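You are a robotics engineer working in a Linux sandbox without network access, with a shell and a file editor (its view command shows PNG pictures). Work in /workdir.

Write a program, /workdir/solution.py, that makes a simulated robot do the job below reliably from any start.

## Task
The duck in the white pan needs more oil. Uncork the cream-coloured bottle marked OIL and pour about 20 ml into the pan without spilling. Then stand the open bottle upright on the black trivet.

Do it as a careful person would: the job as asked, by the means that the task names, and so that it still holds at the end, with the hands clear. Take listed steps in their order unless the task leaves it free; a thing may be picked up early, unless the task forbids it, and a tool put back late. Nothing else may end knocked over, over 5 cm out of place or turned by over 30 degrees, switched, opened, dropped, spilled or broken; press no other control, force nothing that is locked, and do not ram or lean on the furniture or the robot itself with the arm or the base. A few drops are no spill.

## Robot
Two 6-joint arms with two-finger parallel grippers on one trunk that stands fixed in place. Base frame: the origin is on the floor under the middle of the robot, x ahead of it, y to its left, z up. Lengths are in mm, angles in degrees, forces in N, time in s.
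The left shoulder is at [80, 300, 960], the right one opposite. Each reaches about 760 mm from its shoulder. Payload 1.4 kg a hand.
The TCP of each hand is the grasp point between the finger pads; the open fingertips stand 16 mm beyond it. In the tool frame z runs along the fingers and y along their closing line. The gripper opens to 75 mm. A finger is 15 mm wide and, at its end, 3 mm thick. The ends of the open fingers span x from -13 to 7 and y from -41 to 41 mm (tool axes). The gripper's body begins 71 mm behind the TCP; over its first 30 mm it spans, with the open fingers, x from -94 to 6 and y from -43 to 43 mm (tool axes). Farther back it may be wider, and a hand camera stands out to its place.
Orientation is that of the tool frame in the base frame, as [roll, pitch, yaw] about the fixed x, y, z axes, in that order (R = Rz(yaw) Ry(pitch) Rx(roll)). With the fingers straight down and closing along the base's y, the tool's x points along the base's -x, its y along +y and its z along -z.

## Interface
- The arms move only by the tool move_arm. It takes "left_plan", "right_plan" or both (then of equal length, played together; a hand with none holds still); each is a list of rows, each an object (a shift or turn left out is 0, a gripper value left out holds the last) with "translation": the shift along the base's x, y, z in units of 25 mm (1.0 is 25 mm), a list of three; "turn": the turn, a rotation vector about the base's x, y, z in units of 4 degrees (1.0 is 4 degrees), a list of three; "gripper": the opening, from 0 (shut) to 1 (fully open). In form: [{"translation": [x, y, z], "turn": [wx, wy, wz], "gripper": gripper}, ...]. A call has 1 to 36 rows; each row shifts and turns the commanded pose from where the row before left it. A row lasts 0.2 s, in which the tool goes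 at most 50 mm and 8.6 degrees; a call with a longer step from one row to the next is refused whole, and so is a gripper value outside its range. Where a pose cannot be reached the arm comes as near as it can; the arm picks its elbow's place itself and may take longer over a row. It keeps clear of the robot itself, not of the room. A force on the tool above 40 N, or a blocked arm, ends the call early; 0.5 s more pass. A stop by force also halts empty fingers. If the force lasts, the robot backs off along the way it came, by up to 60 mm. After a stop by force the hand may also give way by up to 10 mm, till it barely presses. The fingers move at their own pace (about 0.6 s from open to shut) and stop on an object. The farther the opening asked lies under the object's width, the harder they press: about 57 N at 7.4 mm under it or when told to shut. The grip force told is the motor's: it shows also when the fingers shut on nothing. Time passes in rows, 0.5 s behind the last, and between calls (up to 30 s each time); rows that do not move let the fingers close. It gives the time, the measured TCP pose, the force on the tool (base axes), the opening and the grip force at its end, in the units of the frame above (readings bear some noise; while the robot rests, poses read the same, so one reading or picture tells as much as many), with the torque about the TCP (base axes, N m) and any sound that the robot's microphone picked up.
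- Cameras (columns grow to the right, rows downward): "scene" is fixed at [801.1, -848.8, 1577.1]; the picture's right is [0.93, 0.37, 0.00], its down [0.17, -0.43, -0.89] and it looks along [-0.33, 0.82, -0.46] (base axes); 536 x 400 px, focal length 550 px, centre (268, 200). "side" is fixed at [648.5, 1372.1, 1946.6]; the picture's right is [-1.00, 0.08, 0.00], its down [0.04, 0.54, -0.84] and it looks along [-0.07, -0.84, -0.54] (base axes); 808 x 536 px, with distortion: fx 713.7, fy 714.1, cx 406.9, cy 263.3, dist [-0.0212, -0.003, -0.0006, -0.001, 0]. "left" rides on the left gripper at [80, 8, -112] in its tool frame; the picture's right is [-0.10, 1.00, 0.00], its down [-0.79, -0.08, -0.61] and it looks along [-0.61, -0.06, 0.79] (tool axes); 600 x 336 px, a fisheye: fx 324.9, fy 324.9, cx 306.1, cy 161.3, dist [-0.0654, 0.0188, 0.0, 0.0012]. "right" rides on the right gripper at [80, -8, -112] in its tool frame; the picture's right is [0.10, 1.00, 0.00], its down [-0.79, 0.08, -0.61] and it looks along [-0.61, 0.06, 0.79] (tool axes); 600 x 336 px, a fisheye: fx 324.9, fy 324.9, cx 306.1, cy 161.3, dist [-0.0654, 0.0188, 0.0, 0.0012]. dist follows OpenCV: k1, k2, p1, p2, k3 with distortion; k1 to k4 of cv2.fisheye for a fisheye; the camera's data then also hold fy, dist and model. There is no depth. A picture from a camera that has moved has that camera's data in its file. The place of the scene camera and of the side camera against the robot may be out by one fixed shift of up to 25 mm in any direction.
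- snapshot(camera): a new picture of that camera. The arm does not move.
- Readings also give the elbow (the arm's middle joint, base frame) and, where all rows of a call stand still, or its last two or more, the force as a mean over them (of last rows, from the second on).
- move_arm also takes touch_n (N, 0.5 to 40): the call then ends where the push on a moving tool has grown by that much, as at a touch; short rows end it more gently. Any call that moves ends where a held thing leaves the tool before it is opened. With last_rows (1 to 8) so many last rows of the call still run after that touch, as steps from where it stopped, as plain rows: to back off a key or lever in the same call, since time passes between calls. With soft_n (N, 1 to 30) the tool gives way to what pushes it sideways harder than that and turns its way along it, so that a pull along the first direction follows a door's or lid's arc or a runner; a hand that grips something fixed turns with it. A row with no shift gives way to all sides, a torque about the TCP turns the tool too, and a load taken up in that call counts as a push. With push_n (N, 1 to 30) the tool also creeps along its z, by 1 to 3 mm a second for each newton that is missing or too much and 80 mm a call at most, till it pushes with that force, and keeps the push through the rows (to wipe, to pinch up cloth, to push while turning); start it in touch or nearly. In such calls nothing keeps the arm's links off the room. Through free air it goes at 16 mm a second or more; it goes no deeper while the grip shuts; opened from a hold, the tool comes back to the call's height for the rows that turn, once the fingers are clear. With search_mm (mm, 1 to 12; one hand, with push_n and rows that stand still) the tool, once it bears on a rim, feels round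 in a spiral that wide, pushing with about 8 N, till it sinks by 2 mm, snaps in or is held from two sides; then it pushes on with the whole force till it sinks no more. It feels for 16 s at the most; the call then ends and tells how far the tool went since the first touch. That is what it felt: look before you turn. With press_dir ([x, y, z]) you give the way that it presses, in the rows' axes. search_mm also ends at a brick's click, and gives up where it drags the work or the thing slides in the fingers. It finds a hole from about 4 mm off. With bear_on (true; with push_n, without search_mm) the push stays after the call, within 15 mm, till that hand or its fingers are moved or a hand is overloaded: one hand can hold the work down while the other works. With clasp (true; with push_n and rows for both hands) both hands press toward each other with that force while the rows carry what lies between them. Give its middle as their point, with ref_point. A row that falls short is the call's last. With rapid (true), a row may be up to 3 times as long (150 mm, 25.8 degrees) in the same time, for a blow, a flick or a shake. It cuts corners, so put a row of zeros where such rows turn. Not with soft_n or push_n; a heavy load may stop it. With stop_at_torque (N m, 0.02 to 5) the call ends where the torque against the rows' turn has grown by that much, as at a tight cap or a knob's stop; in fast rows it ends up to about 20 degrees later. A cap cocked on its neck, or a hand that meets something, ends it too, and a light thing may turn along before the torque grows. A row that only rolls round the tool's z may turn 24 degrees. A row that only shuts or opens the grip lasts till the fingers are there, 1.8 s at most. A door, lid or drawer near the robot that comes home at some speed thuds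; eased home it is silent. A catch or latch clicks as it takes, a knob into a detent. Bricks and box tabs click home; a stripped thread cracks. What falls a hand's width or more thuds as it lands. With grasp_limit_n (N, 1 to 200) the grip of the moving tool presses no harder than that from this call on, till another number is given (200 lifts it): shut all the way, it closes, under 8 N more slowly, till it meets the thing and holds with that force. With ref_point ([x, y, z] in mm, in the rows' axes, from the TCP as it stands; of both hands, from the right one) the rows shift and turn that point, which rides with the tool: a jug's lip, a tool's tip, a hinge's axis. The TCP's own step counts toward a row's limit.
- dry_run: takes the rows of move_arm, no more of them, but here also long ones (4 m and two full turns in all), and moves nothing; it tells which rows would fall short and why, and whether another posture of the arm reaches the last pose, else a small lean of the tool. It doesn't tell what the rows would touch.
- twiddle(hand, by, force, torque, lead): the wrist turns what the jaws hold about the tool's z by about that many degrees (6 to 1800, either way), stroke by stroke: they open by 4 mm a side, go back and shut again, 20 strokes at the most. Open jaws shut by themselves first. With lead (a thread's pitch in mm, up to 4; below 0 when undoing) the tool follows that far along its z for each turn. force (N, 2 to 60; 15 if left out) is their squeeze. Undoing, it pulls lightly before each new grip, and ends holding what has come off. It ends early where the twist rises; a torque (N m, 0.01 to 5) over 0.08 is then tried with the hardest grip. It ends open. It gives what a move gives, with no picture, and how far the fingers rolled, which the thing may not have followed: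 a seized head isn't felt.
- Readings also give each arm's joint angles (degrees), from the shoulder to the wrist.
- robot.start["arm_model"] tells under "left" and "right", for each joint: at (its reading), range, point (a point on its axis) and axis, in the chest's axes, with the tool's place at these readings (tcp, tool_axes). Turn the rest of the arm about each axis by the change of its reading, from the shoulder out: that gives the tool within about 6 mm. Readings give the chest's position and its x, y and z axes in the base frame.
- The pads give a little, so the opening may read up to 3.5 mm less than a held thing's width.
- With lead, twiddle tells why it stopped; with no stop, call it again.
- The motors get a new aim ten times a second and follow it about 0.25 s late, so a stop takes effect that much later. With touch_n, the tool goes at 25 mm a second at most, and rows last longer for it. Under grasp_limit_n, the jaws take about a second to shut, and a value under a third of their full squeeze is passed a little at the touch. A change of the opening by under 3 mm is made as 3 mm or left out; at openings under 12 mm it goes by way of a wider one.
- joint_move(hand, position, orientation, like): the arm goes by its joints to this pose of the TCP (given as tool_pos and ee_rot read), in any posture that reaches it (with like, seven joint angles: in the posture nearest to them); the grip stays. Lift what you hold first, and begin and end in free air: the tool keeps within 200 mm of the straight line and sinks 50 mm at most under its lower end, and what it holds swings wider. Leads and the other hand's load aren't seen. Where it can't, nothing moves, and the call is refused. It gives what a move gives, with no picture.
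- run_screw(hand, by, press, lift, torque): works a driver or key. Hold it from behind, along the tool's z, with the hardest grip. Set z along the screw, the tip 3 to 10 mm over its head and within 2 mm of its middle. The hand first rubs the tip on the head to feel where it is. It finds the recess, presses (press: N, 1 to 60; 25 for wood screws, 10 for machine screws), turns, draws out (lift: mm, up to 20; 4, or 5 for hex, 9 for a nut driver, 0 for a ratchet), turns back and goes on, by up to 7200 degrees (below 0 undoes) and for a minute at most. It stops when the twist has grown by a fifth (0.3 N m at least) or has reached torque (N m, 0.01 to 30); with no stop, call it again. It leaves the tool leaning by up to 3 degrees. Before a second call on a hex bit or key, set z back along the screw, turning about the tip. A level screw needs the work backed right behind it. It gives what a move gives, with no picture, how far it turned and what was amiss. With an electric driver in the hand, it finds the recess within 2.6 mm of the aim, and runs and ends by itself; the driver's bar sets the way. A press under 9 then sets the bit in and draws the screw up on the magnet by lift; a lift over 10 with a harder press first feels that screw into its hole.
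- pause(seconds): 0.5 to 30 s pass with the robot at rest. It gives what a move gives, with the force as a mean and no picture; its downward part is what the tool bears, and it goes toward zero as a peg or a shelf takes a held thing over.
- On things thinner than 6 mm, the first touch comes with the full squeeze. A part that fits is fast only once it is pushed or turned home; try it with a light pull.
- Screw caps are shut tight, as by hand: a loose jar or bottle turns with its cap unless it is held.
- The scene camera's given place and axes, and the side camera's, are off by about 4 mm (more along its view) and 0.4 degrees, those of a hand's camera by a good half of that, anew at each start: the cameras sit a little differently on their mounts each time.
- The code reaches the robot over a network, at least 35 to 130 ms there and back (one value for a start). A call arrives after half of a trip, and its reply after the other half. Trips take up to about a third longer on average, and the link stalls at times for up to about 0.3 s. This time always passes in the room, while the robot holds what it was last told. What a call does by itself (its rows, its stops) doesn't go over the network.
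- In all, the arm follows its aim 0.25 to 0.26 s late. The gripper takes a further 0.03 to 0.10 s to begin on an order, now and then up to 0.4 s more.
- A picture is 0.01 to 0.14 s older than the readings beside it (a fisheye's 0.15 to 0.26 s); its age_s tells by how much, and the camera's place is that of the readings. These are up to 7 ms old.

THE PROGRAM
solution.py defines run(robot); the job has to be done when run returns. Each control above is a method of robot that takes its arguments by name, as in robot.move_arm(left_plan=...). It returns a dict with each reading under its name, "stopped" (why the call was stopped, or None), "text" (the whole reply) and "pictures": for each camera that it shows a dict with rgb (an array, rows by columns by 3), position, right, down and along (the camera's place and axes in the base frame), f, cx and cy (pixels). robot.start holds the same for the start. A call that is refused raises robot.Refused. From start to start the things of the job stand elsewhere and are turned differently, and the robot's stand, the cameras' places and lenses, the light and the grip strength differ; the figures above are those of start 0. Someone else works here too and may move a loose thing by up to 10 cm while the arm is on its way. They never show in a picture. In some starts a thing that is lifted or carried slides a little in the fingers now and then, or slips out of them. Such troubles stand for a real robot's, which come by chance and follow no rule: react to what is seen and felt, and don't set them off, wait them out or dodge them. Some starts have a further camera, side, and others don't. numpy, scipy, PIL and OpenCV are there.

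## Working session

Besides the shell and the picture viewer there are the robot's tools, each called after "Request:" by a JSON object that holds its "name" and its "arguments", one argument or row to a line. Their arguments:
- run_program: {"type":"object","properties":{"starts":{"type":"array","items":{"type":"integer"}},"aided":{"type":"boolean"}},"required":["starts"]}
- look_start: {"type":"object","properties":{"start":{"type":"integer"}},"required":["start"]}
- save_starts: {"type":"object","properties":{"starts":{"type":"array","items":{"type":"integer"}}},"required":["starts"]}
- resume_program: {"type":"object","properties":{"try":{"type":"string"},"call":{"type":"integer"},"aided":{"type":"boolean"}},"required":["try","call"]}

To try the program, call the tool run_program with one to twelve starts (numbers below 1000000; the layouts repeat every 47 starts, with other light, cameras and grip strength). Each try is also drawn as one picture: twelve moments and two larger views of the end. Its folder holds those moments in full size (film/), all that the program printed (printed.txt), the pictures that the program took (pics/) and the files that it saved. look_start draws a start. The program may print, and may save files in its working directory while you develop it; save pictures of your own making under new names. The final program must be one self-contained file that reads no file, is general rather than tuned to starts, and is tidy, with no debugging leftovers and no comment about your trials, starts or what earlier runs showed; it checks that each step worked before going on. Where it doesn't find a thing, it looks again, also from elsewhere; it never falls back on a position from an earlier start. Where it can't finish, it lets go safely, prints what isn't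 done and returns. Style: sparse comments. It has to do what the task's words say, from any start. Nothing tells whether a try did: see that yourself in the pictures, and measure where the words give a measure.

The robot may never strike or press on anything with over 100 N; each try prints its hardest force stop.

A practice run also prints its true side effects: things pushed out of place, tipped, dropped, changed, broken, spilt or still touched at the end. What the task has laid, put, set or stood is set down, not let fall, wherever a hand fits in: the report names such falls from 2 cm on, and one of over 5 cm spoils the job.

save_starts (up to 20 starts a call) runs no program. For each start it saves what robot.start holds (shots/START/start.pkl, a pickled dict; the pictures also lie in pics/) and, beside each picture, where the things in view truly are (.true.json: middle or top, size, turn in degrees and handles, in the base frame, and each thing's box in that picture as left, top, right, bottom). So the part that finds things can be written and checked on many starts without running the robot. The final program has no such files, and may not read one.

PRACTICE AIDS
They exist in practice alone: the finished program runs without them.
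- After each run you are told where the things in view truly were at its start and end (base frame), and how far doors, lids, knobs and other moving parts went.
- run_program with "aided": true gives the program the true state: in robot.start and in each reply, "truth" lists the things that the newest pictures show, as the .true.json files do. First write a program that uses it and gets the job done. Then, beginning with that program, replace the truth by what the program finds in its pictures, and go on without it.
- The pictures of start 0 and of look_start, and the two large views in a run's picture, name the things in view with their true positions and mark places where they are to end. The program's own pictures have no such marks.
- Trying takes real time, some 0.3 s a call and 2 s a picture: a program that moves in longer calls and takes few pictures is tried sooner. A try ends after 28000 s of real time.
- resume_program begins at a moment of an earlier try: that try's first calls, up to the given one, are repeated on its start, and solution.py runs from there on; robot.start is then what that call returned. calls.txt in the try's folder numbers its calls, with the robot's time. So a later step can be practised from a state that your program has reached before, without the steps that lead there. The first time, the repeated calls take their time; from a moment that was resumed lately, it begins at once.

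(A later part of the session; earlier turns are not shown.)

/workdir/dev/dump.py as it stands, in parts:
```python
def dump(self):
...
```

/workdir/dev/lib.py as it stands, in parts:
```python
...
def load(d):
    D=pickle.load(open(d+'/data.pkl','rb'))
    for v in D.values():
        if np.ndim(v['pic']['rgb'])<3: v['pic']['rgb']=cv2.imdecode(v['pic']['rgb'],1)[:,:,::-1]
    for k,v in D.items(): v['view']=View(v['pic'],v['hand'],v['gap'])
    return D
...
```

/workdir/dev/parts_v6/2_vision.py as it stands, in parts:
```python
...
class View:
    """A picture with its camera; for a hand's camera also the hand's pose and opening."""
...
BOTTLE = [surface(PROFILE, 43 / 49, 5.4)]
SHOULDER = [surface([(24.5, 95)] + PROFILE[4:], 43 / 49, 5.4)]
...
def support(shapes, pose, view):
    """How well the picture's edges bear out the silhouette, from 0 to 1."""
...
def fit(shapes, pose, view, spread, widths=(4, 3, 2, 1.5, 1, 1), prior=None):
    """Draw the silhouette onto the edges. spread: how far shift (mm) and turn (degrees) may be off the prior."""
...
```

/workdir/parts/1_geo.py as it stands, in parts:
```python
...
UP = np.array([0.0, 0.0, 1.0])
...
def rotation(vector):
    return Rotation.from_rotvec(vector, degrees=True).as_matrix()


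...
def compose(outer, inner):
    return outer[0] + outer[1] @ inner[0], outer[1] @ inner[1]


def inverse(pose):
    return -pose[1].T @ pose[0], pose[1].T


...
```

```bash
cd /workdir && cat parts/2_vision.py
```

```text
# ---------------------------------------------------------------- pictures

def ramp(x, low, high):
    return np.clip((x - low) / (high - low), 0, 1)


def sample(image, pixels):
    flat = pixels.reshape(-1, pixels.shape[-2], 2).astype(np.float32)
    values = cv2.remap(image, flat, None, cv2.INTER_LINEAR, borderMode=cv2.BORDER_REPLICATE)
    return values.reshape(pixels.shape[:-1] + image.shape[2:])


class View:
    """A picture with its camera; for a hand's camera also the hand's pose and opening."""

    def __init__(self, picture, hand=None, gap=None):
        self.rgb = np.asarray(picture["rgb"], np.float32)[..., :3]
        self.eye = np.array(picture["position"], float)
        self.axes = Rotation.from_matrix([picture[key] for key in ("right", "down", "along")]).as_matrix()
        self.focal = np.array([picture["f"], picture.get("fy", picture["f"])])
        self.middle = np.array([picture["cx"], picture["cy"]])
        self.dist = picture.get("dist", [0.0] * 5)
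        self.fisheye = picture.get("model") == "fisheye"
        self.hand, self.gap = hand, gap

    def project(self, points):
        x, y, z = np.moveaxis((points - self.eye) @ self.axes.T, -1, 0)
        k = self.dist
        if self.fisheye:
            r = np.hypot(x, y) + 1e-9
            angle = np.arctan2(r, z)
            gain = angle * np.polyval([k[3], k[2], k[1], k[0], 1], angle ** 2) / r
        else:
            z = np.maximum(z, 1e-3)
            r2 = np.minimum((x * x + y * y) / z ** 2, 1.5)
            gain = np.polyval([k[4], k[1], k[0], 1], r2) / z
        return np.stack([x * gain, y * gain], -1) * self.focal + self.middle

    def sees(self, points):
        """Which points lie in the picture and not behind the camera's own gripper."""
        u, v = np.moveaxis(self.project(points), -1, 0)
        seen = (u > 2) & (v > 2) & (u < self.rgb.shape[1] - 3) & (v < self.rgb.shape[0] - 3)
        if self.hand is not None:
            eye, ray = (self.eye - self.hand[0]) @ self.hand[1], (points - self.eye) @ self.hand[1]
            length = np.linalg.norm(ray, axis=-1)
            for reach in range(78, 190, 6):
                x, y, z = np.moveaxis(eye + ray * (reach / length)[..., None], -1, 0)
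                out = np.abs(y) - self.gap / 2
                finger = (z < 18) & (x > 0.93 * z - 30) & (out > 0) & (out < 9 - 0.25 * z)
                body = (z < -66) & (np.abs(y) < 55)
                seen &= ~((finger | body) & (x < 10) & (reach < length))
        return seen

    @cached_property
    def colour(self):
        """Log brightness, red-green and yellow-blue, scaled so that faint changes of hue count."""
        r, g, b = np.moveaxis(np.log(self.rgb + 30), -1, 0)
        return np.dstack([gaussian_filter((r + g + b) / 3, 0.7),
                          gaussian_filter(2.5 * (r - g), 1.0), gaussian_filter(2.0 * ((r + g) / 2 - b), 1.0)])

    @cached_property
    def tensor(self):
        dv, du = np.gradient(self.colour, axis=(0, 1))
        return np.dstack([(du * du).sum(-1), (dv * dv).sum(-1), (du * dv).sum(-1)])

    def edge(self, pixels, normals):
        """The strength of edges across the normals, less that of edges along them."""
        uu, vv, uv = np.moveaxis(sample(self.tensor, pixels), -1, 0)
        nu, nv = np.moveaxis(normals, -1, 0)
        return np.sqrt(np.maximum((uu - vv) * (nu * nu - nv * nv) + 4 * uv * nu * nv - 0.4 * (uu + vv), 0))

    @cached_property
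    def woodiness(self):
        white = np.percentile(self.rgb[::4, ::4], 92, axis=(0, 1)).astype(np.float32) + 1
        r, g, b = np.moveaxis(gaussian_filter(self.rgb * white.mean() / white, (0.6, 0.6, 0)), -1, 0)
        hue = (g - b) / np.maximum(r - b, 1)
        return ramp((r - b) / (r + 10), 0.2, 0.5) * ramp(hue, 0.18, 0.33) * ramp(hue, 0.8, 0.65)


# The inner and the outer edge of a finger as its camera sees them (tool axes, y from the pad).
FINGER = {-1: [(-4.4, 0, 14), (-12.6, 0, 6), (-25.8, 0, -13), (-38.3, 0, -33)],
          1: [(6, 3.6, 10), (6, 7.9, -13), (6, 14.4, -28), (6, 21.8, -46), (6, 25, -55)]}


def mount_error(view):
    """How far a hand's camera sits from its given place (tool axes), judged by the outline of the dark fingers."""
    edges = np.vstack([np.linspace((*a, outward), (*b, outward), 8)
                       for outward, line in FINGER.items() for a, b in zip(line, line[1:])]) + [0, view.gap / 2, 0, 0]
    edges = np.vstack([edges, edges * [1, -1, 1, -1]])
    best = np.zeros(3)
    for step, count in ((1.6, 8), (0.4, 5)):
        shifts = best + step * np.array(list(product(range(-count, count + 1), repeat=3)))
        points = edges[:, :3] - shifts[:, None]
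        outside, inside = (sample(view.colour[..., 0], view.project(view.hand[0] + (points + side * edges[:, 3:] * [0, 1, 0]) @ view.hand[1].T))
                           for side in (step, -step))
        score = np.tanh(2 * (outside - inside)).mean(-1)
        best = shifts[score.argmax()]
    return best if score.max() > 0.3 else np.zeros(3)


# ---------------------------------------------------------------- the bottle and its cork

def surface(profile, aspect=1.0, power=2.0):
    """Points and normals of a body whose superelliptic section follows a (radius, height) profile."""
    profile = np.array(profile, float)
    rings = np.vstack([np.linspace(a, b, int(np.linalg.norm(b - a) / 3) + 1, endpoint=False)
                       for a, b in zip(profile, profile[1:])] + [profile[-1]])
    angles = np.linspace(0, 2 * np.pi, 48, endpoint=False)
    section = np.column_stack([np.cos(angles), np.sin(angles), 0 * angles])
    section = section / (np.abs(section) ** power).sum(1, keepdims=True) ** (1 / power) * [1, aspect, 0]
    points = rings[:, :1, None] * section + rings[:, 1:, None] * UP
    return points, unit(np.cross(np.roll(points, -1, 1) - np.roll(points, 1, 1), np.gradient(points, axis=0)))


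PROFILE = [(20, 0), (22.5, 0.3), (24, 1.5), (24.5, 4), (24.5, 106), (23.7, 112), (20.8, 118), (11.3, 131),
           (11.2, 146), (12.5, 148), (12.5, 151), (12, 151.8), (10.5, 152)]
BOTTLE = [surface(PROFILE, 43 / 49, 5.4)]
SHOULDER = [surface([(24.5, 95)] + PROFILE[4:], 43 / 49, 5.4)]
CORKED = [surface(PROFILE[:-2], 43 / 49, 5.4),
          surface([(11, 153.9), (12.2, 154), (12.7, 155), (13.5, 166), (12.9, 168), (11.5, 169), (9, 169.2)])]


def outline(shapes, pose, view):
    """The visible points of the shapes' silhouette, their pixels and the normals in the picture."""
    eye, found = (view.eye - pose[0]) @ pose[1], []
    for points, normals in shapes:
        both = np.concatenate([points, normals], -1)
        facing = ((points - eye) * normals).sum(-1)
        for a, b, fa, fb in ((both, np.roll(both, 1, 1), facing, np.roll(facing, 1, 1)),
                             (both[1:], both[:-1], facing[1:], facing[:-1])):
            cut = fa * fb < 0
            found.append(a[cut] + (b[cut] - a[cut]) * (fa[cut] / (fa[cut] - fb[cut]))[:, None])
    found = np.vstack(found)
    points, normals = pose[0] + found[:, :3] @ pose[1].T, found[:, 3:] @ pose[1].T
    seen = view.sees(points)
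    points, normals = points[seen], normals[seen]
    pixels = view.project(points)
    cell = 1.5 * view.focal[0] / np.linalg.norm(pose[0] + 100 * pose[1][:, 2] - view.eye)
    _, kept = np.unique((pixels // cell) @ [1, 4096], return_index=True)
    return points[kept], pixels[kept], unit(view.project(points[kept] + normals[kept]) - pixels[kept])


def support(shapes, pose, view):
    """How well the picture's edges bear out the silhouette, from 0 to 1."""
    _, pixels, normals = outline(shapes, pose, view)
    if len(pixels) < 20:
        return 0.0
    before, on, beyond = view.edge(pixels + np.array([-1.5, 0, 1.5])[:, None, None] * normals, normals)
    return float(np.mean(on / (0.015 + np.maximum(on, np.maximum(before, beyond))) * ramp(on / (1e-6 + np.maximum(before, beyond)), 0.6, 1.3)))


def fit(shapes, pose, view, spread, widths=(4, 3, 2, 1.5, 1, 1), prior=None):
    """Draw the silhouette onto the edges. spread: how far shift (mm) and turn (degrees) may be off the prior."""
    prior = prior or pose
    stiffness = 4 / np.square(spread)
    for width in widths:
        points, pixels, normals = outline(shapes, pose, view)
        if len(pixels) < 20:
            break
        offsets = np.linspace(-2.5, 2.5, 21) * max(width, 1.2)
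        strength = view.edge(pixels[:, None] + offsets[:, None] * normals[:, None], normals[:, None])
        near = np.exp(-0.5 * (offsets / (1.5 * width)) ** 2)
        likely = strength ** 2 * (strength / (0.01 + maximum_filter(strength, (1, 7)))) ** 2 / (strength + 0.03) ** 1.5 * near
        total = likely.sum(1) + 1e-9
        wanted = likely @ offsets / total
        weight = total / (total + 0.1) / (1 + (wanted / width) ** 2)
        pivot = pose[0] + 100 * pose[1][:, 2]
        motions = [axis + 0 * points for axis in pose[1].T] + [np.radians(np.cross(axis, points - pivot)) for axis in pose[1].T]
        jacobian = ((view.project(points + np.array(motions)) - pixels) * normals).sum(-1)
        off = np.r_[(prior[0] + 100 * prior[1][:, 2] - pivot) @ pose[1], rotvec(pose[1].T @ prior[1])]
        step = np.linalg.solve((jacobian * weight) @ jacobian.T + np.diag(stiffness),
                               jacobian @ (weight * wanted) + stiffness * off)
        axes = pose[1] @ rotation(step[3:])
        pose = pivot + pose[1] @ step[:3] - 100 * axes[:, 2], axes
    return pose


def cork_candidates(view, places, count):
    """The places of a grid at which the picture shows a cork-sized spot of wood."""
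    pixels = view.project(places)
    scale = view.focal[0] / np.linalg.norm(places - view.eye, axis=-1)[..., None]
    sums = cv2.integral(view.woodiness, sdepth=cv2.CV_32F)

    def total(half):
        return sum(du * dv * sample(sums, pixels + 0.5 + half * scale * [du, dv]) for du in (-1, 1) for dv in (-1, 1))

    score = (total(8) / 256 - (total(26) - total(17)) / 1548) / scale[..., 0] ** 2 * view.sees(places)
    peaks = (score == maximum_filter(score, 9)) & (score > max(0.15, 0.5 * score.max()))
    return places[peaks][np.argsort(-score[peaks])[:count]]


def grid(origin, first, second):
    return origin + first[:, None] + second[None]


def plane(xs, ys, z):
    return grid(z * UP, np.outer(xs, [1, 0, 0]), np.outer(ys, [0, 1, 0]))


def cork_of(pose):
    return pose[0] + CORK_HEIGHT * pose[1][:, 2]


def best_fit(shapes, starts, view, spread):
    """The support and the pose of the best fit from any of the starting poses."""
    def ranked(pairs, widths):
        poses = [(fit(shapes, pose, view, spread, widths, start), start) for pose, start in pairs]
        return sorted(((support(shapes, pose, view), pose, start) for pose, start in poses), key=lambda r: -r[0])

    rough = ranked([(start, start) for start in starts], (3, 2, 1.5))
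    fine = ranked([(pose, start) for _, pose, start in rough[:6]], (2, 1.5, 1, 1, 1))
    return fine[0][:2] if fine else (0.0, None)


def bottle_starts(view, corks, axes, yaws=(0,), ranges=(1,), leans=(0,)):
    for cork, yaw, scale, tip in product(corks, yaws, ranges, leans):
        turned = rotation(tip * view.axes[2]) @ axes @ rotation(yaw * UP)
        yield view.eye + scale * (cork - view.eye) - CORK_HEIGHT * turned[:, 2], turned


def search_bottle(view):
    """Look for the corked bottle all over the front of the counter."""
    corks = cork_candidates(view, plane(np.arange(300, 720, 4), np.arange(-480, 400, 4), COUNTER_Z + CORK_HEIGHT), 4)
    if view.hand is None:
        return best_fit(CORKED, bottle_starts(view, corks, np.eye(3), range(0, 180, 30)), view, [10, 10, 4, 1, 1, 20])
    starts = bottle_starts(view, corks[:3], np.eye(3), range(0, 180, 30), (0.8, 0.9, 1, 1.1, 1.22))
    return best_fit(CORKED, starts, view, [25, 25, 25, 4, 4, 20])


def across(view, reach, step):
    steps = np.arange(-reach, reach + step / 2, step)
    return grid(0, np.outer(steps, view.axes[0]), np.outer(steps, view.axes[1]))


def snapped(view, shapes, starts, reach, count):
    """The starting poses, shifted across the view to where their silhouettes meet most edges."""
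    for place, axes in starts:
        shifts = across(view, reach, 2 * np.linalg.norm(place + 100 * axes[:, 2] - view.eye) / view.focal[0])
        points, _, normals = outline(shapes, (place, axes), view)
        if len(points) > 20:
            strength = view.edge(view.project(points[::3] + shifts[..., None, :]), normals[::3])
            score = (strength / (strength + 0.03)).mean(-1)
            peaks = score == maximum_filter(score, 5)
            yield from ((place + shift, axes) for shift in shifts[peaks][np.argsort(-score[peaks])[:count]])


def measure_corked(view, guess, reach, yaws=(0,), twist=1):
    """Fit the corked bottle within reach of where it is expected; it may lean otherwise than expected."""
    corks = cork_candidates(view, cork_of(guess) + across(view, reach, 2), 2)
    starts = bottle_starts(view, corks, guess[1], yaws, (0.8, 0.87, 0.94, 1, 1.07, 1.15), (-8, -4, 0, 4, 8))
    return best_fit(CORKED, snapped(view, CORKED, starts, 6, 1), view, [25, 25, 25, 3, 3, twist])


def measure_close(view, shapes, guess):
    """Fit shapes that are nearly where they are expected."""
    starts = bottle_starts(view, [cork_of(guess)], guess[1], (0,), (0.9, 0.95, 1, 1.05, 1.1), (-2, 0, 2))
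    return best_fit(shapes, snapped(view, shapes, starts, 14, 2), view, [10, 10, 10, 0.5, 0.5, 0.5])


def measure_open(view, guess):
    starts = bottle_starts(view, [cork_of(guess)], guess[1], (0,), (0.9, 1, 1.1), (-6, 0, 6))
    return best_fit(BOTTLE, snapped(view, BOTTLE, starts, 55, 2), view, [25, 25, 25, 4, 4, 6])


def measure_held(view, guess):
    """The bottle in the hand whose camera took the picture; it may have slid down or swivelled between the pads."""
    fits = []
    for slide, swivel in product(range(0, 29, 7), (0, -6, 6)):
        prior = compose(guess, (-slide * UP, np.eye(3)))
        start = compose((np.zeros(3), rotation([0, swivel, 0])), prior)
        pose = fit(BOTTLE, compose(view.hand, start), view, [4, 4, 6, 3, 3, 2], (3, 2, 1.5, 1.5, 1, 1), compose(view.hand, prior))
        fits.append(((support(BOTTLE, pose, view) + support(SHOULDER, pose, view)) / 2 - 0.002 * slide, pose))
    score, pose = max(fits, key=lambda found: found[0])
    return score, compose(inverse(view.hand), pose)


# ---------------------------------------------------------------- the trivet and the pan

def find_disc(view, feature, radius, skirt, places):
    """The score (0 to 1) and the middle of the level disc that the feature fills best, among the places."""
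    spokes = np.array([level(angle) for angle in range(0, 360, 10)])
    scores = []
    for chunk in np.array_split(places, len(places) // 2000 + 1):
        middle = chunk[:, None]
        hem = np.clip(2 * (unit((view.eye - middle) * [1, 1, 0]) * spokes).sum(-1, keepdims=True), 0, 1) * skirt * UP
        contrast = sum(np.clip(sample(feature, view.project(middle + (1 - band) * radius * spokes))
                               - sample(feature, view.project(middle + (1 + band) * radius * spokes - hem)), -0.5, 1)
                       for band in (0.05, 0.14)) / 2
        seen = view.sees(middle + radius * spokes)
        scores.append((contrast * seen).sum(1) / np.maximum(seen.sum(1), 0.6 * len(spokes)))
    scores = np.concatenate(scores)
    weights = np.maximum(scores - scores.max() + 0.03, 0) * (np.linalg.norm(places - places[scores.argmax()], axis=1) < 40)
    return scores.max(), weights @ places / weights.sum()


def find_round(view, feature, radius, skirt, region):
    """A hand's camera is placed less surely, so there the distance is judged by the size."""
    places = region.reshape(-1, 3)
    scales = [1] if view.hand is None else [0.8, 0.9, 1, 1.12, 1.25]
    score, middle = find_disc(view, feature, radius, skirt, np.vstack([view.eye + s * (places - view.eye) for s in scales]))
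    steps = np.arange(-15, 16, 3.0)
    places = (middle + plane(steps, steps, 0)).reshape(-1, 3)
    scales = [1] if view.hand is None else np.linspace(0.9, 1.1, 11)
    return find_disc(view, feature, radius, skirt, np.vstack([view.eye + s * (places - view.eye) for s in scales]))


def find_trivet(view, near=None):
    darkness, steps = -gaussian_filter(view.colour[..., 0], 0.7) / 0.8, np.arange(-130, 131, 10)
    region = plane(np.arange(330, 660, 10), np.arange(-400, 500, 10), TRIVET_Z) if near is None else near + plane(steps, steps, 0)
    return find_round(view, darkness, TRIVET_RADIUS, 14, region)


def find_pan(view):
    r, g, b = np.moveaxis(gaussian_filter(view.rgb, (1, 1, 0)), -1, 0)
    creaminess = (np.minimum(r, g) - b) / (np.maximum(r, g) + 60) / 0.1
    return find_round(view, creaminess, PAN_RADIUS, 0, plane(np.arange(600, 1000, 12), np.arange(-450, 300, 12), PAN_RIM_Z))


def measure_rim(view, guess):
    """The middle of the pan's rim from close by, where its dark edge meets the white outside."""
    spokes = np.array([level(angle) for angle in range(0, 360, 3)])
    spokes = spokes[spokes @ unit(view.eye - guess) > 0.3]
    for step, count, width in ((5, 11, 1.5), (2, 10, 0.6)):
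        places = guess + step * np.array(list(product(range(-count, count + 1), repeat=3)))
        points = places[:, None] + (PAN_RADIUS + 1.5) * spokes
        edge, wall = (sample(view.colour[..., 0], view.project(points + out * (spokes - UP))) for out in (-width, width))
        seen = view.sees(points)
        score = (np.tanh(wall - edge) * seen).sum(-1) / np.maximum(seen.sum(-1), 20)
        weights = np.maximum(score - 0.95 * score.max(), 1e-9)
        guess = weights @ places / weights.sum()
    return score.max(), guess


def clutter(view, spot):
    """How much edge the counter shows round a spot."""
    steps = np.arange(-50, 51, 2.0)
    points = (spot + plane(steps, steps, 0)).reshape(-1, 3)
    points = points[view.sees(points)]
    if len(points) < 0.4 * len(steps) ** 2:
        return np.inf
    return np.sqrt(np.percentile(sample(view.tensor, view.project(points))[:, :2].sum(-1), 99))


# ---------------------------------------------------------------- the oil

def change(first, second):
    """How much each pixel's yellowness differs between two pictures, exposure and shake aside."""
    dark, bright = sorted((first, second), key=np.mean)
    levels = [np.percentile(rgb[::2, ::2], np.linspace(0, 100, 41), axis=(0, 1)) for rgb in (dark, bright)]
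    dark = np.dstack([np.interp(dark[..., c], levels[0][:, c], levels[1][:, c]) for c in range(3)])
    a, b = (gaussian_filter(rgb @ [0.25, 0.25, -1], (0.8, 1.6)) for rgb in (dark, bright))
    differs, slope = np.abs(a - b), np.hypot(*np.gradient((a + b) / 2))
    steep = slope > np.percentile(slope, 97)
    shake = np.percentile(differs[steep] / slope[steep], 75)
    return differs - 2 * shake * maximum_filter(slope, 3)


def flicker(views, bottle):
    """How much stirs under the tipped bottle's neck from each picture, taken at rest, to the next."""
    corners = np.array([bottle[0] + height * bottle[1][:, 2] - drop * UP
                        for height, drop in ((122, 5), (160, 5), (164, 45), (122, 45))])
    pixels = np.round(views[0].project(corners)).astype(np.int32)
    region = cv2.fillPoly(np.zeros(views[0].rgb.shape[:2], np.uint8), [pixels], 1) > 0
    return [change(a.rgb, b.rgb)[region].max() for a, b in zip(views, views[1:])]


def yellowing(before, after, rim):
    """How much yellower the bare floor in the pan's middle has become, against the rest of it."""
    steps = np.arange(-100, 101, 2.0)
    points, radius = rim + plane(steps, steps, -PAN_DEPTH), np.hypot(*np.meshgrid(steps, steps))
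    old, new = (gaussian_filter(np.log(sample(view.rgb, view.project(points)) + 8), (1, 1, 0)) for view in (before, after))
    seen = minimum_filter(before.sees(points) & after.sees(points), 5) & (radius < 100)
    bare = seen & (radius < 80)
    if bare.sum() < 200:
        return 0.0
    for unlike, share in ((maximum_filter(old @ [1, -1, 0], 5), 25),
                          (maximum_filter(old.mean(-1), 5) - minimum_filter(old.mean(-1), 5), 40)):
        bare &= unlike <= np.percentile(unlike[bare], share)
    rise = (new - old) @ [0, 1, -1]
    return np.percentile(rise[bare], 75) - np.median(rise[seen])
```

```bash
cd /workdir && cat dev/t66.py dev/t65.py dev/lib.py dev/mkh.py dev/trace.py dev/stress.py dev/sum.sh; ls; ls dev | head -100
```

```text
from lib import *
S={s['name']:s for s in pickle.load(open('held2.pkl','rb'))}
for n in ('056_292:37','056_300:24','053_210:33','056_309:23','056_309:25'):
    s=S[n]; view=View(dict(s['pic'],rgb=cv2.imdecode(s['pic']['rgb'],1)[:,:,::-1]),s['hand'],s['gap']); print(n)
    for slide, swivel in product(range(0, 29, 7), (0, -6, 6)):
        prior = compose(s['guess'], (-slide * UP, np.eye(3)))
        start = compose((np.zeros(3), rotation([0, swivel, 0])), prior)
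        pose = fit(BOTTLE, compose(view.hand, start), view, [4, 4, 6, 3, 3, 2], (3, 2, 1.5, 1.5, 1, 1), compose(view.hand, prior))
        print('  ',slide,swivel,'%.0f'%inverse(compose(inverse(view.hand),pose))[0][2],'%.2f %.2f'%(support(BOTTLE, pose, view),support(SHOULDER, pose, view)),end=' |' if swivel!=6 else '\n')
from lib import *
ims=[]
for d,ks in (('056_start292',(23,34,37,39,42)),('056_start300',None),('053_start210',(33,)),('056_start309',None)):
    D=load('/workdir/runs/'+d)
    H=[k for k,v in D.items() if any(c[0]=='measure_held' for c in v['calls'])]
    for k in (ks or H[-3:]):
        v=D[k]; c=[c for c in v['calls'] if c[0]=='measure_held'][0]; view=v['view']
        im=view.rgb[:,:,::-1].astype(np.uint8).copy(); im=cv2.resize(im,None,fx=1.6,fy=1.6,interpolation=cv2.INTER_CUBIC)
        for pose,col in ((c[1][0],(255,0,0)),(c[2][1],(0,255,0))):
            for p in outline(BOTTLE,compose(view.hand,pose),view)[1]: cv2.circle(im,tuple(int(round(x)) for x in (p+0.5)*1.6-0.5),1,col,-1)
        im=im[::-1,::-1][:,320:640].copy()
        cv2.putText(im,'%s:%d %.2f'%(d[-3:],k,c[2][0]),(3,18),0,0.6,(255,0,255),2); ims.append(im)
while len(ims)%6: ims.append(ims[0]*0)
cv2.imwrite('v.png',np.vstack([np.hstack(ims[i:i+6]) for i in range(0,len(ims),6)]))
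import sys,pickle,glob,time,json,os
sys.path.insert(0,'/workdir/dev')
exec(open('/workdir/parts/1_geo.py').read()); exec(open('/workdir/parts/2_vision.py').read())
from mont import mont
np.set_printoptions(precision=1,suppress=True,linewidth=200)
def thing(T,name):
    L=[t for t in T or [] if t['name']==name and 'centre' in t]
    return L[0] if L else None
def draw(view,shapes,pose,label='',size=300,col=(0,255,0),flip=True,tall=2):
    px=outline(shapes,pose,view)[1] if pose else []
    if len(px)==0: px=view.middle[None]
    c=(px.min(0)+px.max(0))/2; h=max(np.ptp(px,axis=0).max()*0.6,20); k=size*tall/(2*h)
    M=np.array([[k,0,size/2-k*c[0]],[0,k,size*tall/2-k*c[1]]])
    im=cv2.warpAffine(view.rgb[:,:,::-1].astype(np.uint8),M,(size,int(tall*size)),flags=cv2.INTER_CUBIC)
    for p in px@M[:,:2].T+M[:,2]: cv2.circle(im,tuple(int(round(x)) for x in p),1,col,-1)
    if flip and view.hand is not None: im=im[::-1,::-1].copy()
    for i,l in enumerate(label.split('\n')): cv2.putText(im,l,(3,16+18*i),0,0.5,(255,0,255),2)
    return im
def load(d):
    D=pickle.load(open(d+'/data.pkl','rb'))
    for v in D.values():
        if np.ndim(v['pic']['rgb'])<3: v['pic']['rgb']=cv2.imdecode(v['pic']['rgb'],1)[:,:,::-1]
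    for k,v in D.items(): v['view']=View(v['pic'],v['hand'],v['gap'])
    return D
def calls(pattern,name):
    for d in sorted(glob.glob('/workdir/runs/'+pattern)):
        if not os.path.exists(d+'/data.pkl'): continue
        for k,v in load(d).items():
            for c in v.get('calls',[]):
                if c[0]==name: yield os.path.basename(d).replace('start','s')+':%s'%k,v,c[1],c[2]
from lib import *
S=[]
for d in sorted(glob.glob('/workdir/runs/0[45]*')):
    if not os.path.exists(d+'/data.pkl') or int(os.path.basename(d)[:3])<46: continue
    D=pickle.load(open(d+'/data.pkl','rb')); L=open(d+'/log.txt').read()
    import re
    t_open=re.findall(r'([\d.]+) < pull True',L); t_open=float(t_open[0]) if t_open else 1e9
    for k,v in D.items():
        for c in v['calls']:
            if c[0]=='measure_held':
                S.append(dict(name=os.path.basename(d).replace('start','')+':%d'%k,pic=dict(v['pic'],rgb=cv2.imencode('.png',np.asarray(v['pic']['rgb'])[:,:,2::-1].astype(np.uint8))[1]),hand=v['hand'],gap=v['gap'],guess=c[1][0],res=c[2],open=v['t']>=t_open,truth=thing(v['truth'],'oil bottle')))
pickle.dump(S,open('held2.pkl','wb')); print(len(S))
h=lambda p:inverse(p)[0][2]
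for s in S:
    if h(s['res'][1])-h(s['guess'])>9: print(s['name'],s['open'],'%.0f -> %.0f  %.2f'%(h(s['guess']),h(s['res'][1]),s['res'][0]))
print(np.percentile([s['res'][0] for s in S],[0,1,5,25,50,75])*100)


# ---- development only
import pickle, functools
np.set_printoptions(precision=1,suppress=True,linewidth=220)
CMD={}; DATA={}; STATE={'t':0,'truth':[]}
def LOG(*a):
    with open('log.txt','a') as f: print('%6.1f'%STATE['t'],*a,file=f)
def thing(T,name):
    L=[t for t in T or [] if t['name']==name and 'centre' in t]
    return L[0] if L else None
def brief(x):
    if isinstance(x,View): return 'view%d'%x.n
    if isinstance(x,tuple) and len(x)==2 and getattr(x[1],'shape',0)==(3,3): return '<%s z%s h%.0f>'%(x[0],(x[1][:,2]*57.3)[:2],bearing(x[1][:,0]))
    if isinstance(x,(tuple,list)): return '('+' '.join(brief(y) for y in x[:4])+')'
    if isinstance(x,(float,np.floating)): return '%.3f'%x
    if callable(x): return ''
    return str(x) if np.size(x)<7 else '..'
class Spy:
    def __init__(s,r): s.r=r; s.start=r.start; s.Refused=r.Refused; CMD.update({h:np.array(r.start[h+'_tool_pos']) for h in ('left','right')})
    def __getattr__(s,k):
        def f(**kw):
            x=getattr(s.r,k)(**kw); STATE['t']=x.get('t',STATE['t']); STATE['last']=x
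            if x.get('truth'): STATE['truth']=x['truth']
            if k=='move_arm':
                for h in ('left','right'):
                    if x['stopped']: CMD[h]=None
                    if CMD.get(h) is not None: CMD[h]=CMD[h]+25*np.sum([r.get('translation',[0,0,0]) for r in kw.get(h+'_plan',[{}])],0)
            if k!='snapshot':
                extra=[l for l in x['text'].split('\n') if l and not l.startswith(('t:','left_','right_','chest','left joints','right joints','stops so far'))]
                if extra or x['stopped']: LOG('   !',x['stopped'],extra)
            return x
        return f
_look=Arms.look
def look(self,camera):
    v=_look(self,camera); v.n=len(DATA); x=STATE['last']
    DATA[v.n]=dict(pic=x['pictures'][camera],hand=v.hand,gap=v.gap,truth=x.get('truth'),camera=camera,t=STATE['t'],calls=[])
    return v
Arms.look=look
def wrap_vision(name):
    f=globals()[name]
    def g(view,*a,**k):
        r=f(view,*a,**k); DATA[view.n]['calls'].append((name,[x for x in a if not isinstance(x,list) or len(x)>2],r))
        tr=thing(DATA[view.n]['truth'],{'find_trivet':'trivet','find_pan':'shallow casserole pan'}.get(name,'oil bottle'))
        LOG('  see',name,view.n,DATA[view.n]['camera'],brief(r),'' if not tr or name=='clutter' else 'true %s %s %s'%(tr['centre'],tr['yaw'],tr['tilt']))
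        return r
    globals()[name]=g
for n in ('search_bottle','measure_corked','measure_close','measure_open','measure_held','find_trivet','find_pan','clutter','measure_rim'): wrap_vision(n)
_play=Arms.play
def play(self,paths,marks,**k):
    try: _play(self,paths,marks,**k)
    finally:
        for h in paths:
            p,R=self.pose(h); LOG('    ',h,'%d/%.0f'%(len(marks)-1,max(marks)),p,'head %.0f pitch %.1f'%(bearing(R[:,2]),-np.degrees(np.arcsin(R[2,2]))),'gap',self.gap(h),'F',self.reading[h+'_contact_force'],'q',self.joints(h).round(),'' if CMD.get(h) is None else (CMD[h]-p).round())
Arms.play=play
def wrap_job(cls,name):
    f=getattr(cls,name)
    def g(self,*a,**k):
        LOG('>',name,*map(brief,a)); r=f(self,*a,**k); LOG('<',name,brief(r)); return r
    setattr(cls,name,g)
for n,f in list(vars(Job).items()):
    if callable(f) and not isinstance(f,staticmethod) and n not in ('__init__','vantage','ease','bottle','tilt','over','holding','over_pan','watch','roll'): wrap_job(Job,n)
for n in ('grip','lower'): wrap_job(Arms,n)
_flicker=flicker
def flicker(views,bottle):
    r=_flicker(views,bottle); tr=thing(DATA[views[-1].n]['truth'],'oil bottle')
    LOG('  flicker',views[0].n,'t','','tilt %.1f'%lean(bottle[1][:,2]),[int(round(x)) for x in r],'' if not tr else 'true %s %s read %s'%(tr['centre'],tr['tilt'],bottle[0]+76*bottle[1][:,2]))
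    for v in views: DATA[v.n]['pic']=dict(DATA[v.n]['pic'],rgb=cv2.imencode('.png',np.asarray(DATA[v.n]['pic']['rgb'])[:,:,2::-1])[1]); DATA[v.n]['bottle']=bottle; DATA[v.n]['first']=views[0].n
    return r
_yellowing=yellowing
def yellowing(a,b,rim):
    r=_yellowing(a,b,rim); LOG('  yellowing',a.n,b.n,'%.3f'%r); DATA[b.n]['rim']=rim; return r
_run=run
def run(robot):
    try: _run(Spy(robot))
    finally: pickle.dump(DATA,open('data.pkl','wb'))

import os
RNG=np.random.default_rng(int.from_bytes(os.urandom(4),'big'))
MODE=RNG.choice(['blindpan','movepan','movepan2']); ONCE=set()
def kick(what,lo=70,hi=100):
    if what in ONCE: return np.zeros(3)
    ONCE.add(what); d=RNG.uniform(lo,hi)*level(RNG.uniform(0,360)); print('kick',what,d.round()); return d
_init=Job.__init__
def init(self,robot): _init(self,robot); self.cameras=['scene']; print(MODE)
Job.__init__=init
_fb=Job.find_bottle
def fb(self):
    p,a=_fb(self); return p+kick('bottle'),a
Job.find_bottle=fb
_land=Job.land
def land(self):
    self.trivet=self.trivet+kick('trivet',40,100); return _land(self)
Job.land=land
_fp=find_pan
if MODE=='blindpan': find_pan=lambda v: _fp(v) if v.hand is not None else (0,None)
_jfp=Job.find_pan; N=[0]
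def jfp(self):
    _jfp(self); N[0]+=1
    if MODE=='movepan' and N[0]==1: d=kick('pan'); self.pan=self.pan+d; self.rim=self.rim+d
    if MODE=='movepan2' and N[0]==2: d=kick('pan',50,100); self.pan=self.pan+d; self.rim=self.rim+d
Job.find_pan=jfp
def dose(self):
    self.arms.look('right'); self.arms.look('scene'); T=DATA[len(DATA)-1]['truth']+DATA[len(DATA)-2]['truth']
    b,p=thing(T,'oil bottle'),thing(T,'shallow casserole pan')
    print('lip',(np.array(b['centre'])+76*self.bottle()[1][:,2]-np.array(p['centre'])*[1,1,0]).round()); self.poured=True
Job.dose=dose
#!/bin/bash
for d in /workdir/runs/$1; do
python - $d <<'PY'
import sys,re,os
L=open(sys.argv[1]+'/log.txt').read().split('\n')
out=[]
pull=[re.search(r'left \d+/(\d+)',l).group(1) for l in L if re.search(r'left 1\d/[1-9]\d',l)]
held=[re.search(r'\((\S+) <\[(.*?)\] z\[(.*?)\]',l).groups() for l in L if 'see measure_held' in l]
low=[ '%s:%s'%(m.group(1),m.group(2)) for l in L for m in [re.search(r'see (measure_\w+) \d+ \w+ \((0\.[0-4]\d)',l)] if m]
print(os.path.basename(sys.argv[1]),'grasps',sum('> grasp' in l for l in L),'pinches',sum('> pinch' in l for l in L),'pull',pull[-1:] ,'held',[' '.join('%.0f'%float(x) for x in h[1].split()) for h in held],'low',low)
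for l in L:
    if '!' in l and l.count('heard: pop')==0: print('     ',l[:220])
PY
done
build.sh
dev
parts
pics
runs
shots
solution.py
start0
t29.pkl
base.py
bott.png
cam.py
corked.pkl
counter.py
crops.pkl
ducks.pkl
dump.py
exp.py
exp.sh
exp1.py
exp2.py
fits.py
fl.py
fs.py
held.pkl
held2.pkl
held_set.py
kin.py
layouts.npy
lib.py
mkc.py
mkh.py
mkp.py
mkw.py
mont.py
nopour.py
onset.py
opt.py
parts_v1
parts_v2
parts_v3
parts_v4
parts_v5
parts_v6
pc
pour.sh
quick.py
rim.py
rims.pkl
rp
scan.py
scan2.py
scene0.png
scene1.png
sets.pkl
show.py
side0.png
skew.py
solution_036.py
stress.py
sum.sh
t1.py
t10.py
t11.py
t12.py
t13.py
t14.py
t15.py
t16.py
t17.py
t18.py
t19.py
t2.py
t20.py
t21.py
t22.py
t23.pkl
t23.py
t24.py
t25.py
t26.py
t27.py
t28.py
t29.pkl
t29.py
t3.py
t30.py
t31.py
t32.py
t33.py
t34.py
t35.py
t36.py
t37.py
t38.pkl
t38.py
t39.py
t4.py
t40.py
t41.py
t42.py
t43.py
t44.py
t45.py
t46.py
t47.py
t48.py
t49.py
t5.py
```

```bash
cd /workdir/dev && cat > t67.py <<'EOF'
from lib import *
from multiprocessing import Pool
S=pickle.load(open('held2.pkl','rb'))
def one(s):
    view=View(dict(s['pic'],rgb=cv2.imdecode(s['pic']['rgb'],1)[:,:,::-1]),s['hand'],s['gap']); out=[]
    for slide, swivel in product(range(0, 29, 7), (0, -6, 6)):
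        prior = compose(s['guess'], (-slide * UP, np.eye(3)))
        start = compose((np.zeros(3), rotation([0, swivel, 0])), prior)
        pose = fit(BOTTLE, compose(view.hand, start), view, [4, 4, 6, 3, 3, 2], (3, 2, 1.5, 1.5, 1, 1), compose(view.hand, prior))
        out.append((slide,swivel,inverse(compose(inverse(view.hand),pose))[0][2]-inverse(s['guess'])[0][2],support(BOTTLE, pose, view),support(SHOULDER, pose, view)))
    return np.array(out)
if __name__=='__main__':
    with Pool(2) as p: R=p.map(one,S)
    pickle.dump({s['name']:r for s,r in zip(S,R)},open('t67.pkl','wb'))
    for s,r in zip(S,R):
        m=r[:,3:].mean(1); near=r[:,2]<6; 
        b=(m-0.002*r[:,0]).argmax()
        if r[b,2]>6: print(s['name'],s['open'],'guess %.0f'%inverse(s['guess'])[0][2],'slide %.0f raw %.2f (%.2f %.2f)'%(r[b,2],m[b],*r[b,3:]),'| stay %.2f'%(m[near].max() if near.any() else -1))
EOF
time OMP_NUM_THREADS=1 python t67.py
```

```text
046_20:13 True guess 83 slide 7 raw 0.46 (0.55 0.37) | stay 0.42
046_25:254 True guess 83 slide 8 raw 0.39 (0.40 0.39) | stay 0.29
047_27:7 False guess 86 slide 21 raw 0.34 (0.37 0.31) | stay 0.31
047_32:23 True guess 85 slide 8 raw 0.48 (0.50 0.47) | stay 0.36
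048_33:161 True guess 85 slide 7 raw 0.47 (0.56 0.39) | stay 0.36
048_37:26 True guess 89 slide 8 raw 0.49 (0.55 0.42) | stay 0.41
050_58:22 True guess 84 slide 6 raw 0.62 (0.67 0.58) | stay 0.38
050_60:8 False guess 86 slide 18 raw 0.43 (0.49 0.36) | stay 0.37
050_60:171 True guess 80 slide 8 raw 0.62 (0.66 0.58) | stay 0.32
050_60:173 True guess 87 slide 7 raw 0.59 (0.65 0.53) | stay 0.47
050_64:12 True guess 85 slide 20 raw 0.43 (0.50 0.36) | stay 0.40
051_101:160 True guess 85 slide 22 raw 0.45 (0.52 0.37) | stay 0.40
051_99:145 True guess 94 slide 7 raw 0.44 (0.51 0.36) | stay 0.39
052_142:14 True guess 88 slide 8 raw 0.65 (0.66 0.65) | stay 0.26
052_144:24 True guess 83 slide 7 raw 0.66 (0.69 0.62) | stay 0.53
053_204:15 True guess 86 slide 8 raw 0.46 (0.54 0.38) | stay 0.42
053_210:26 True guess 87 slide 6 raw 0.62 (0.67 0.56) | stay 0.58
053_210:29 True guess 93 slide 7 raw 0.67 (0.68 0.66) | stay 0.34
053_210:33 True guess 87 slide 21 raw 0.36 (0.42 0.31) | stay 0.31
053_210:41 True guess 85 slide 11 raw 0.48 (0.55 0.41) | stay 0.33
055_237:12 True guess 85 slide 9 raw 0.51 (0.60 0.43) | stay 0.40
056_292:27 True guess 89 slide 8 raw 0.64 (0.67 0.60) | stay 0.44
056_292:37 True guess 87 slide 21 raw 0.42 (0.46 0.38) | stay 0.37
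056_300:24 True guess 83 slide 24 raw 0.40 (0.49 0.30) | stay 0.34
056_307:26 True guess 85 slide 7 raw 0.56 (0.59 0.53) | stay 0.43
056_309:23 True guess 96 slide 7 raw 0.55 (0.61 0.49) | stay 0.35
056_312:35 True guess 86 slide 7 raw 0.48 (0.56 0.41) | stay 0.37
056_312:37 True guess 93 slide 8 raw 0.59 (0.64 0.54) | stay 0.45
real	0m53.251s
user	1m43.769s
sys	0m0.319s
```

```bash
cd /workdir && grep -nE "release_bottle|pick_up|measure_held|> secure|held_well|measure_close|> over|tip_over_pan" runs/056_start292/log.txt | cut -c1-200 | sed -n 1,120p
```

```text
2:   0.0 > secure
50:  22.4 > pick_up <[ 520.5 -115.2  922.8] z[-3.1  0.5] h47> 47.402
54:  25.0   see measure_close 8 right (0.545 <[ 510.6 -117.8  919. ] z[-3.8  1.1] h46>) true [514.0, -119.0, 976.0] 45.0 0
57:  27.8   see measure_close 9 right (0.548 <[ 509.6 -115.6  922.2] z[-3.5  0.7] h46>) true [514.0, -119.0, 976.0] 45.0 0
62:  29.5   see measure_held 10 right (0.462 <[80.9  1.5 28.8] z[-55.2  -1.1] h179>) true [514.0, -119.0, 976.0] 45.0 0
76:  38.3 < pick_up False
106:  52.5 > pick_up <[ 535.  -125.5  922.5] z[-3.4  1. ] h46> 48.716
109:  53.9   see measure_close 16 right (0.527 <[ 523.4 -125.5  919.5] z[-3.6  0.9] h46>) true [527.0, -128.0, 976.0] 46.0 0
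112:  56.8   see measure_close 17 right (0.564 <[ 521.6 -124.2  921.7] z[-2.8  0.2] h47>) true [527.0, -128.0, 976.0] 46.0 0
117:  58.9   see measure_held 18 right (0.553 <[81.1  0.5 28.8] z[-55.1  -0.4] h180>) true [527.0, -128.0, 976.0] 46.0 0
121:  61.7 < pick_up True
137:  76.3   see measure_close 20 left (0.699 <[ 461.1 -142.6 1035.1] z[-20.1  16.2] h90>) true [435.0, -117.0, 1093.0] 93.0 23
200: 122.4 > secure 10
201: 122.4 > held_well 10
203: 122.4   see measure_held 23 right (0.442 <[83.9 -0.4 31. ] z[-54.9   0. ] h179>) true [436.0, -183.0, 1045.0] 40.0 3
205: 122.4 < held_well True
207: 122.4 > tip_over_pan 10
212: 125.7 > held_well 10
214: 125.7   see measure_held 25 right (0.612 <[83.9 -0.7 30.1] z[-55.   0.] h179>) true [731.0, -240.0, 1084.0] 5.0 6
216: 125.7 < held_well True
222: 132.6 > held_well 10
224: 132.6   see measure_held 27 right (0.623 <[90.4 -1.7 36. ] z[-54.5  -0. ] h179>) true [739.0, -178.0, 1020.0] 33.0 72
226: 132.6 < held_well False
228: 135.8 < tip_over_pan None
229: 135.8 > secure 10
230: 135.8 > held_well 10
232: 135.8   see measure_held 28 right (0.475 <[88.3 -0.1 40.1] z[-53.7  -0.2] h180>) true [605.0, -166.0, 1129.0] 17.0 9
234: 135.8 < held_well True
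236: 135.8 > tip_over_pan 10
241: 137.9 > held_well 10
243: 137.9   see measure_held 30 right (0.442 <[89.1 -0.3 39.5] z[-53.7  -0.2] h-179>) true [712.0, -157.0, 1092.0] 12.0 8
245: 137.9 < held_well False
246: 137.9 < tip_over_pan None
247: 137.9 > secure 14
248: 137.9 > held_well 14
250: 137.9   see measure_held 31 right (0.451 <[89.  -0.4 39.5] z[-53.7  -0.2] h-179>) true [712.0, -157.0, 1092.0] 12.0 8
252: 137.9 < held_well True
254: 137.9 > tip_over_pan 14
259: 139.2 > held_well 14
261: 139.2   see measure_held 33 right (0.537 <[88.1  0.  41.2] z[-53.2  -0.4] h-179>) true [717.0, -157.0, 1086.0] 11.0 7
263: 139.2 < held_well False
264: 139.2 < tip_over_pan None
265: 139.2 > secure 18
266: 139.2 > held_well 18
268: 139.2   see measure_held 34 right (0.515 <[87.4  0.1 42.2] z[-52.9  -0.4] h-179>) true [717.0, -157.0, 1087.0] 11.0 7
270: 139.2 < held_well False
287: 151.3 > release_bottle
291: 153.2 < release_bottle (<[ 529.  -120.4  925.6] z[-6.   0.2] h22> 21.350)
293: 153.2 > pick_up <[ 529.  -120.4  925.6] z[-6.   0.2] h22> 21.350
296: 154.8   see measure_close 35 right (0.491 <[ 525.5 -122.5  925. ] z[-4.9 -2.3] h23>) true [530.0, -129.0, 976.0] 23.0 0
300: 158.4   see measure_close 36 right (0.460 <[ 524.8 -121.7  928.2] z[-4.5 -3. ] h24>) true [530.0, -129.0, 976.0] 23.0 0
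305: 159.9   see measure_held 37 right (0.380 <[102.5  -0.2  35.9] z[-55.1   0.1] h-180>) true [530.0, -129.0, 976.0] 23.0 0
309: 162.8 < pick_up True
311: 162.8 > tip_over_pan 18
316: 165.0 > held_well 18
318: 165.0   see measure_held 39 right (0.400 <[103.   -0.2  34.4] z[-55.3  -0.1] h-178>) true [708.0, -143.0, 1104.0] 11.0 1
320: 165.0 < held_well False
321: 165.0 < tip_over_pan None
322: 165.0 > secure 18
323: 165.0 > held_well 18
325: 165.0   see measure_held 40 right (0.392 <[102.9  -0.3  34.6] z[-55.2  -0.1] h-178>) true [708.0, -143.0, 1104.0] 11.0 1
327: 165.0 < held_well False
344: 177.1 > release_bottle
348: 179.1 < release_bottle (<[ 536.  -117.3  915.3] z[-8.6 -3.5] h20> 21.003)
350: 179.1 > pick_up <[ 536.  -117.3  915.3] z[-8.6 -3.5] h20> 21.003
356: 183.3   see measure_close 41 right (0.431 <[ 533.1 -115.9  921. ] z[-7.9 -4.7] h21>) true [536.0, -127.0, 976.0] 22.0 0
361: 185.6   see measure_held 42 right (0.357 <[83.6  1.4 20.2] z[-56.3  -1.1] h177>) true [537.0, -128.0, 976.0] 22.0 0
365: 188.3 < pick_up True
367: 188.3 > tip_over_pan 18
372: 190.6 > held_well 18
374: 190.6   see measure_held 44 right (0.525 <[85.3  0.2 17.8] z[-56.7  -0.3] h177>) true [713.0, -162.0, 1098.0] 11.0 5
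376: 190.6 < held_well True
382: 197.1 > held_well 18
384: 197.1   see measure_held 46 right (0.593 <[84.9 -1.3 17. ] z[-56.8  -0.3] h177>) true [725.0, -181.0, 1028.0] 23.0 71
386: 197.1 < held_well True
391: 202.4 > held_well 18
393: 202.4   see measure_held 48 right (0.555 <[84.8 -1.6 18.2] z[-56.7  -0.2] h-180>) true [759.0, -137.0, 1043.0] 21.0 74
395: 202.4 < held_well True
397: 205.9 < tip_over_pan None
401: 205.9   see measure_held 51 right (0.438 <[86.4  0.3 21.1] z[-56.4  -0.6] h-178>) true [597.0, -174.0, 1152.0] 10.0 10
409: 208.4   see measure_held 53 right (0.440 <[88.4 -0.1 20.9] z[-56.4  -0.2] h179>) true [514.0, 4.0, 1090.0] 35.0 3
421: 215.3   see measure_held 55 right (0.534 <[87.1  0.6 22.5] z[-56.2  -0.5] h177>) true [514.0, -203.0, 1103.0] 14.0 3
432: 221.5   see measure_held 58 right (0.516 <[90.2 -0.5 21.9] z[-56.4  -0.1] h174>) true [431.0, 50.0, 1080.0] 45.0 0
455: 229.6 > release_bottle
459: 231.9 < release_bottle (<[428.9  74.4 946.3] z[-5.2 -7.5] h46> 45.319)
```

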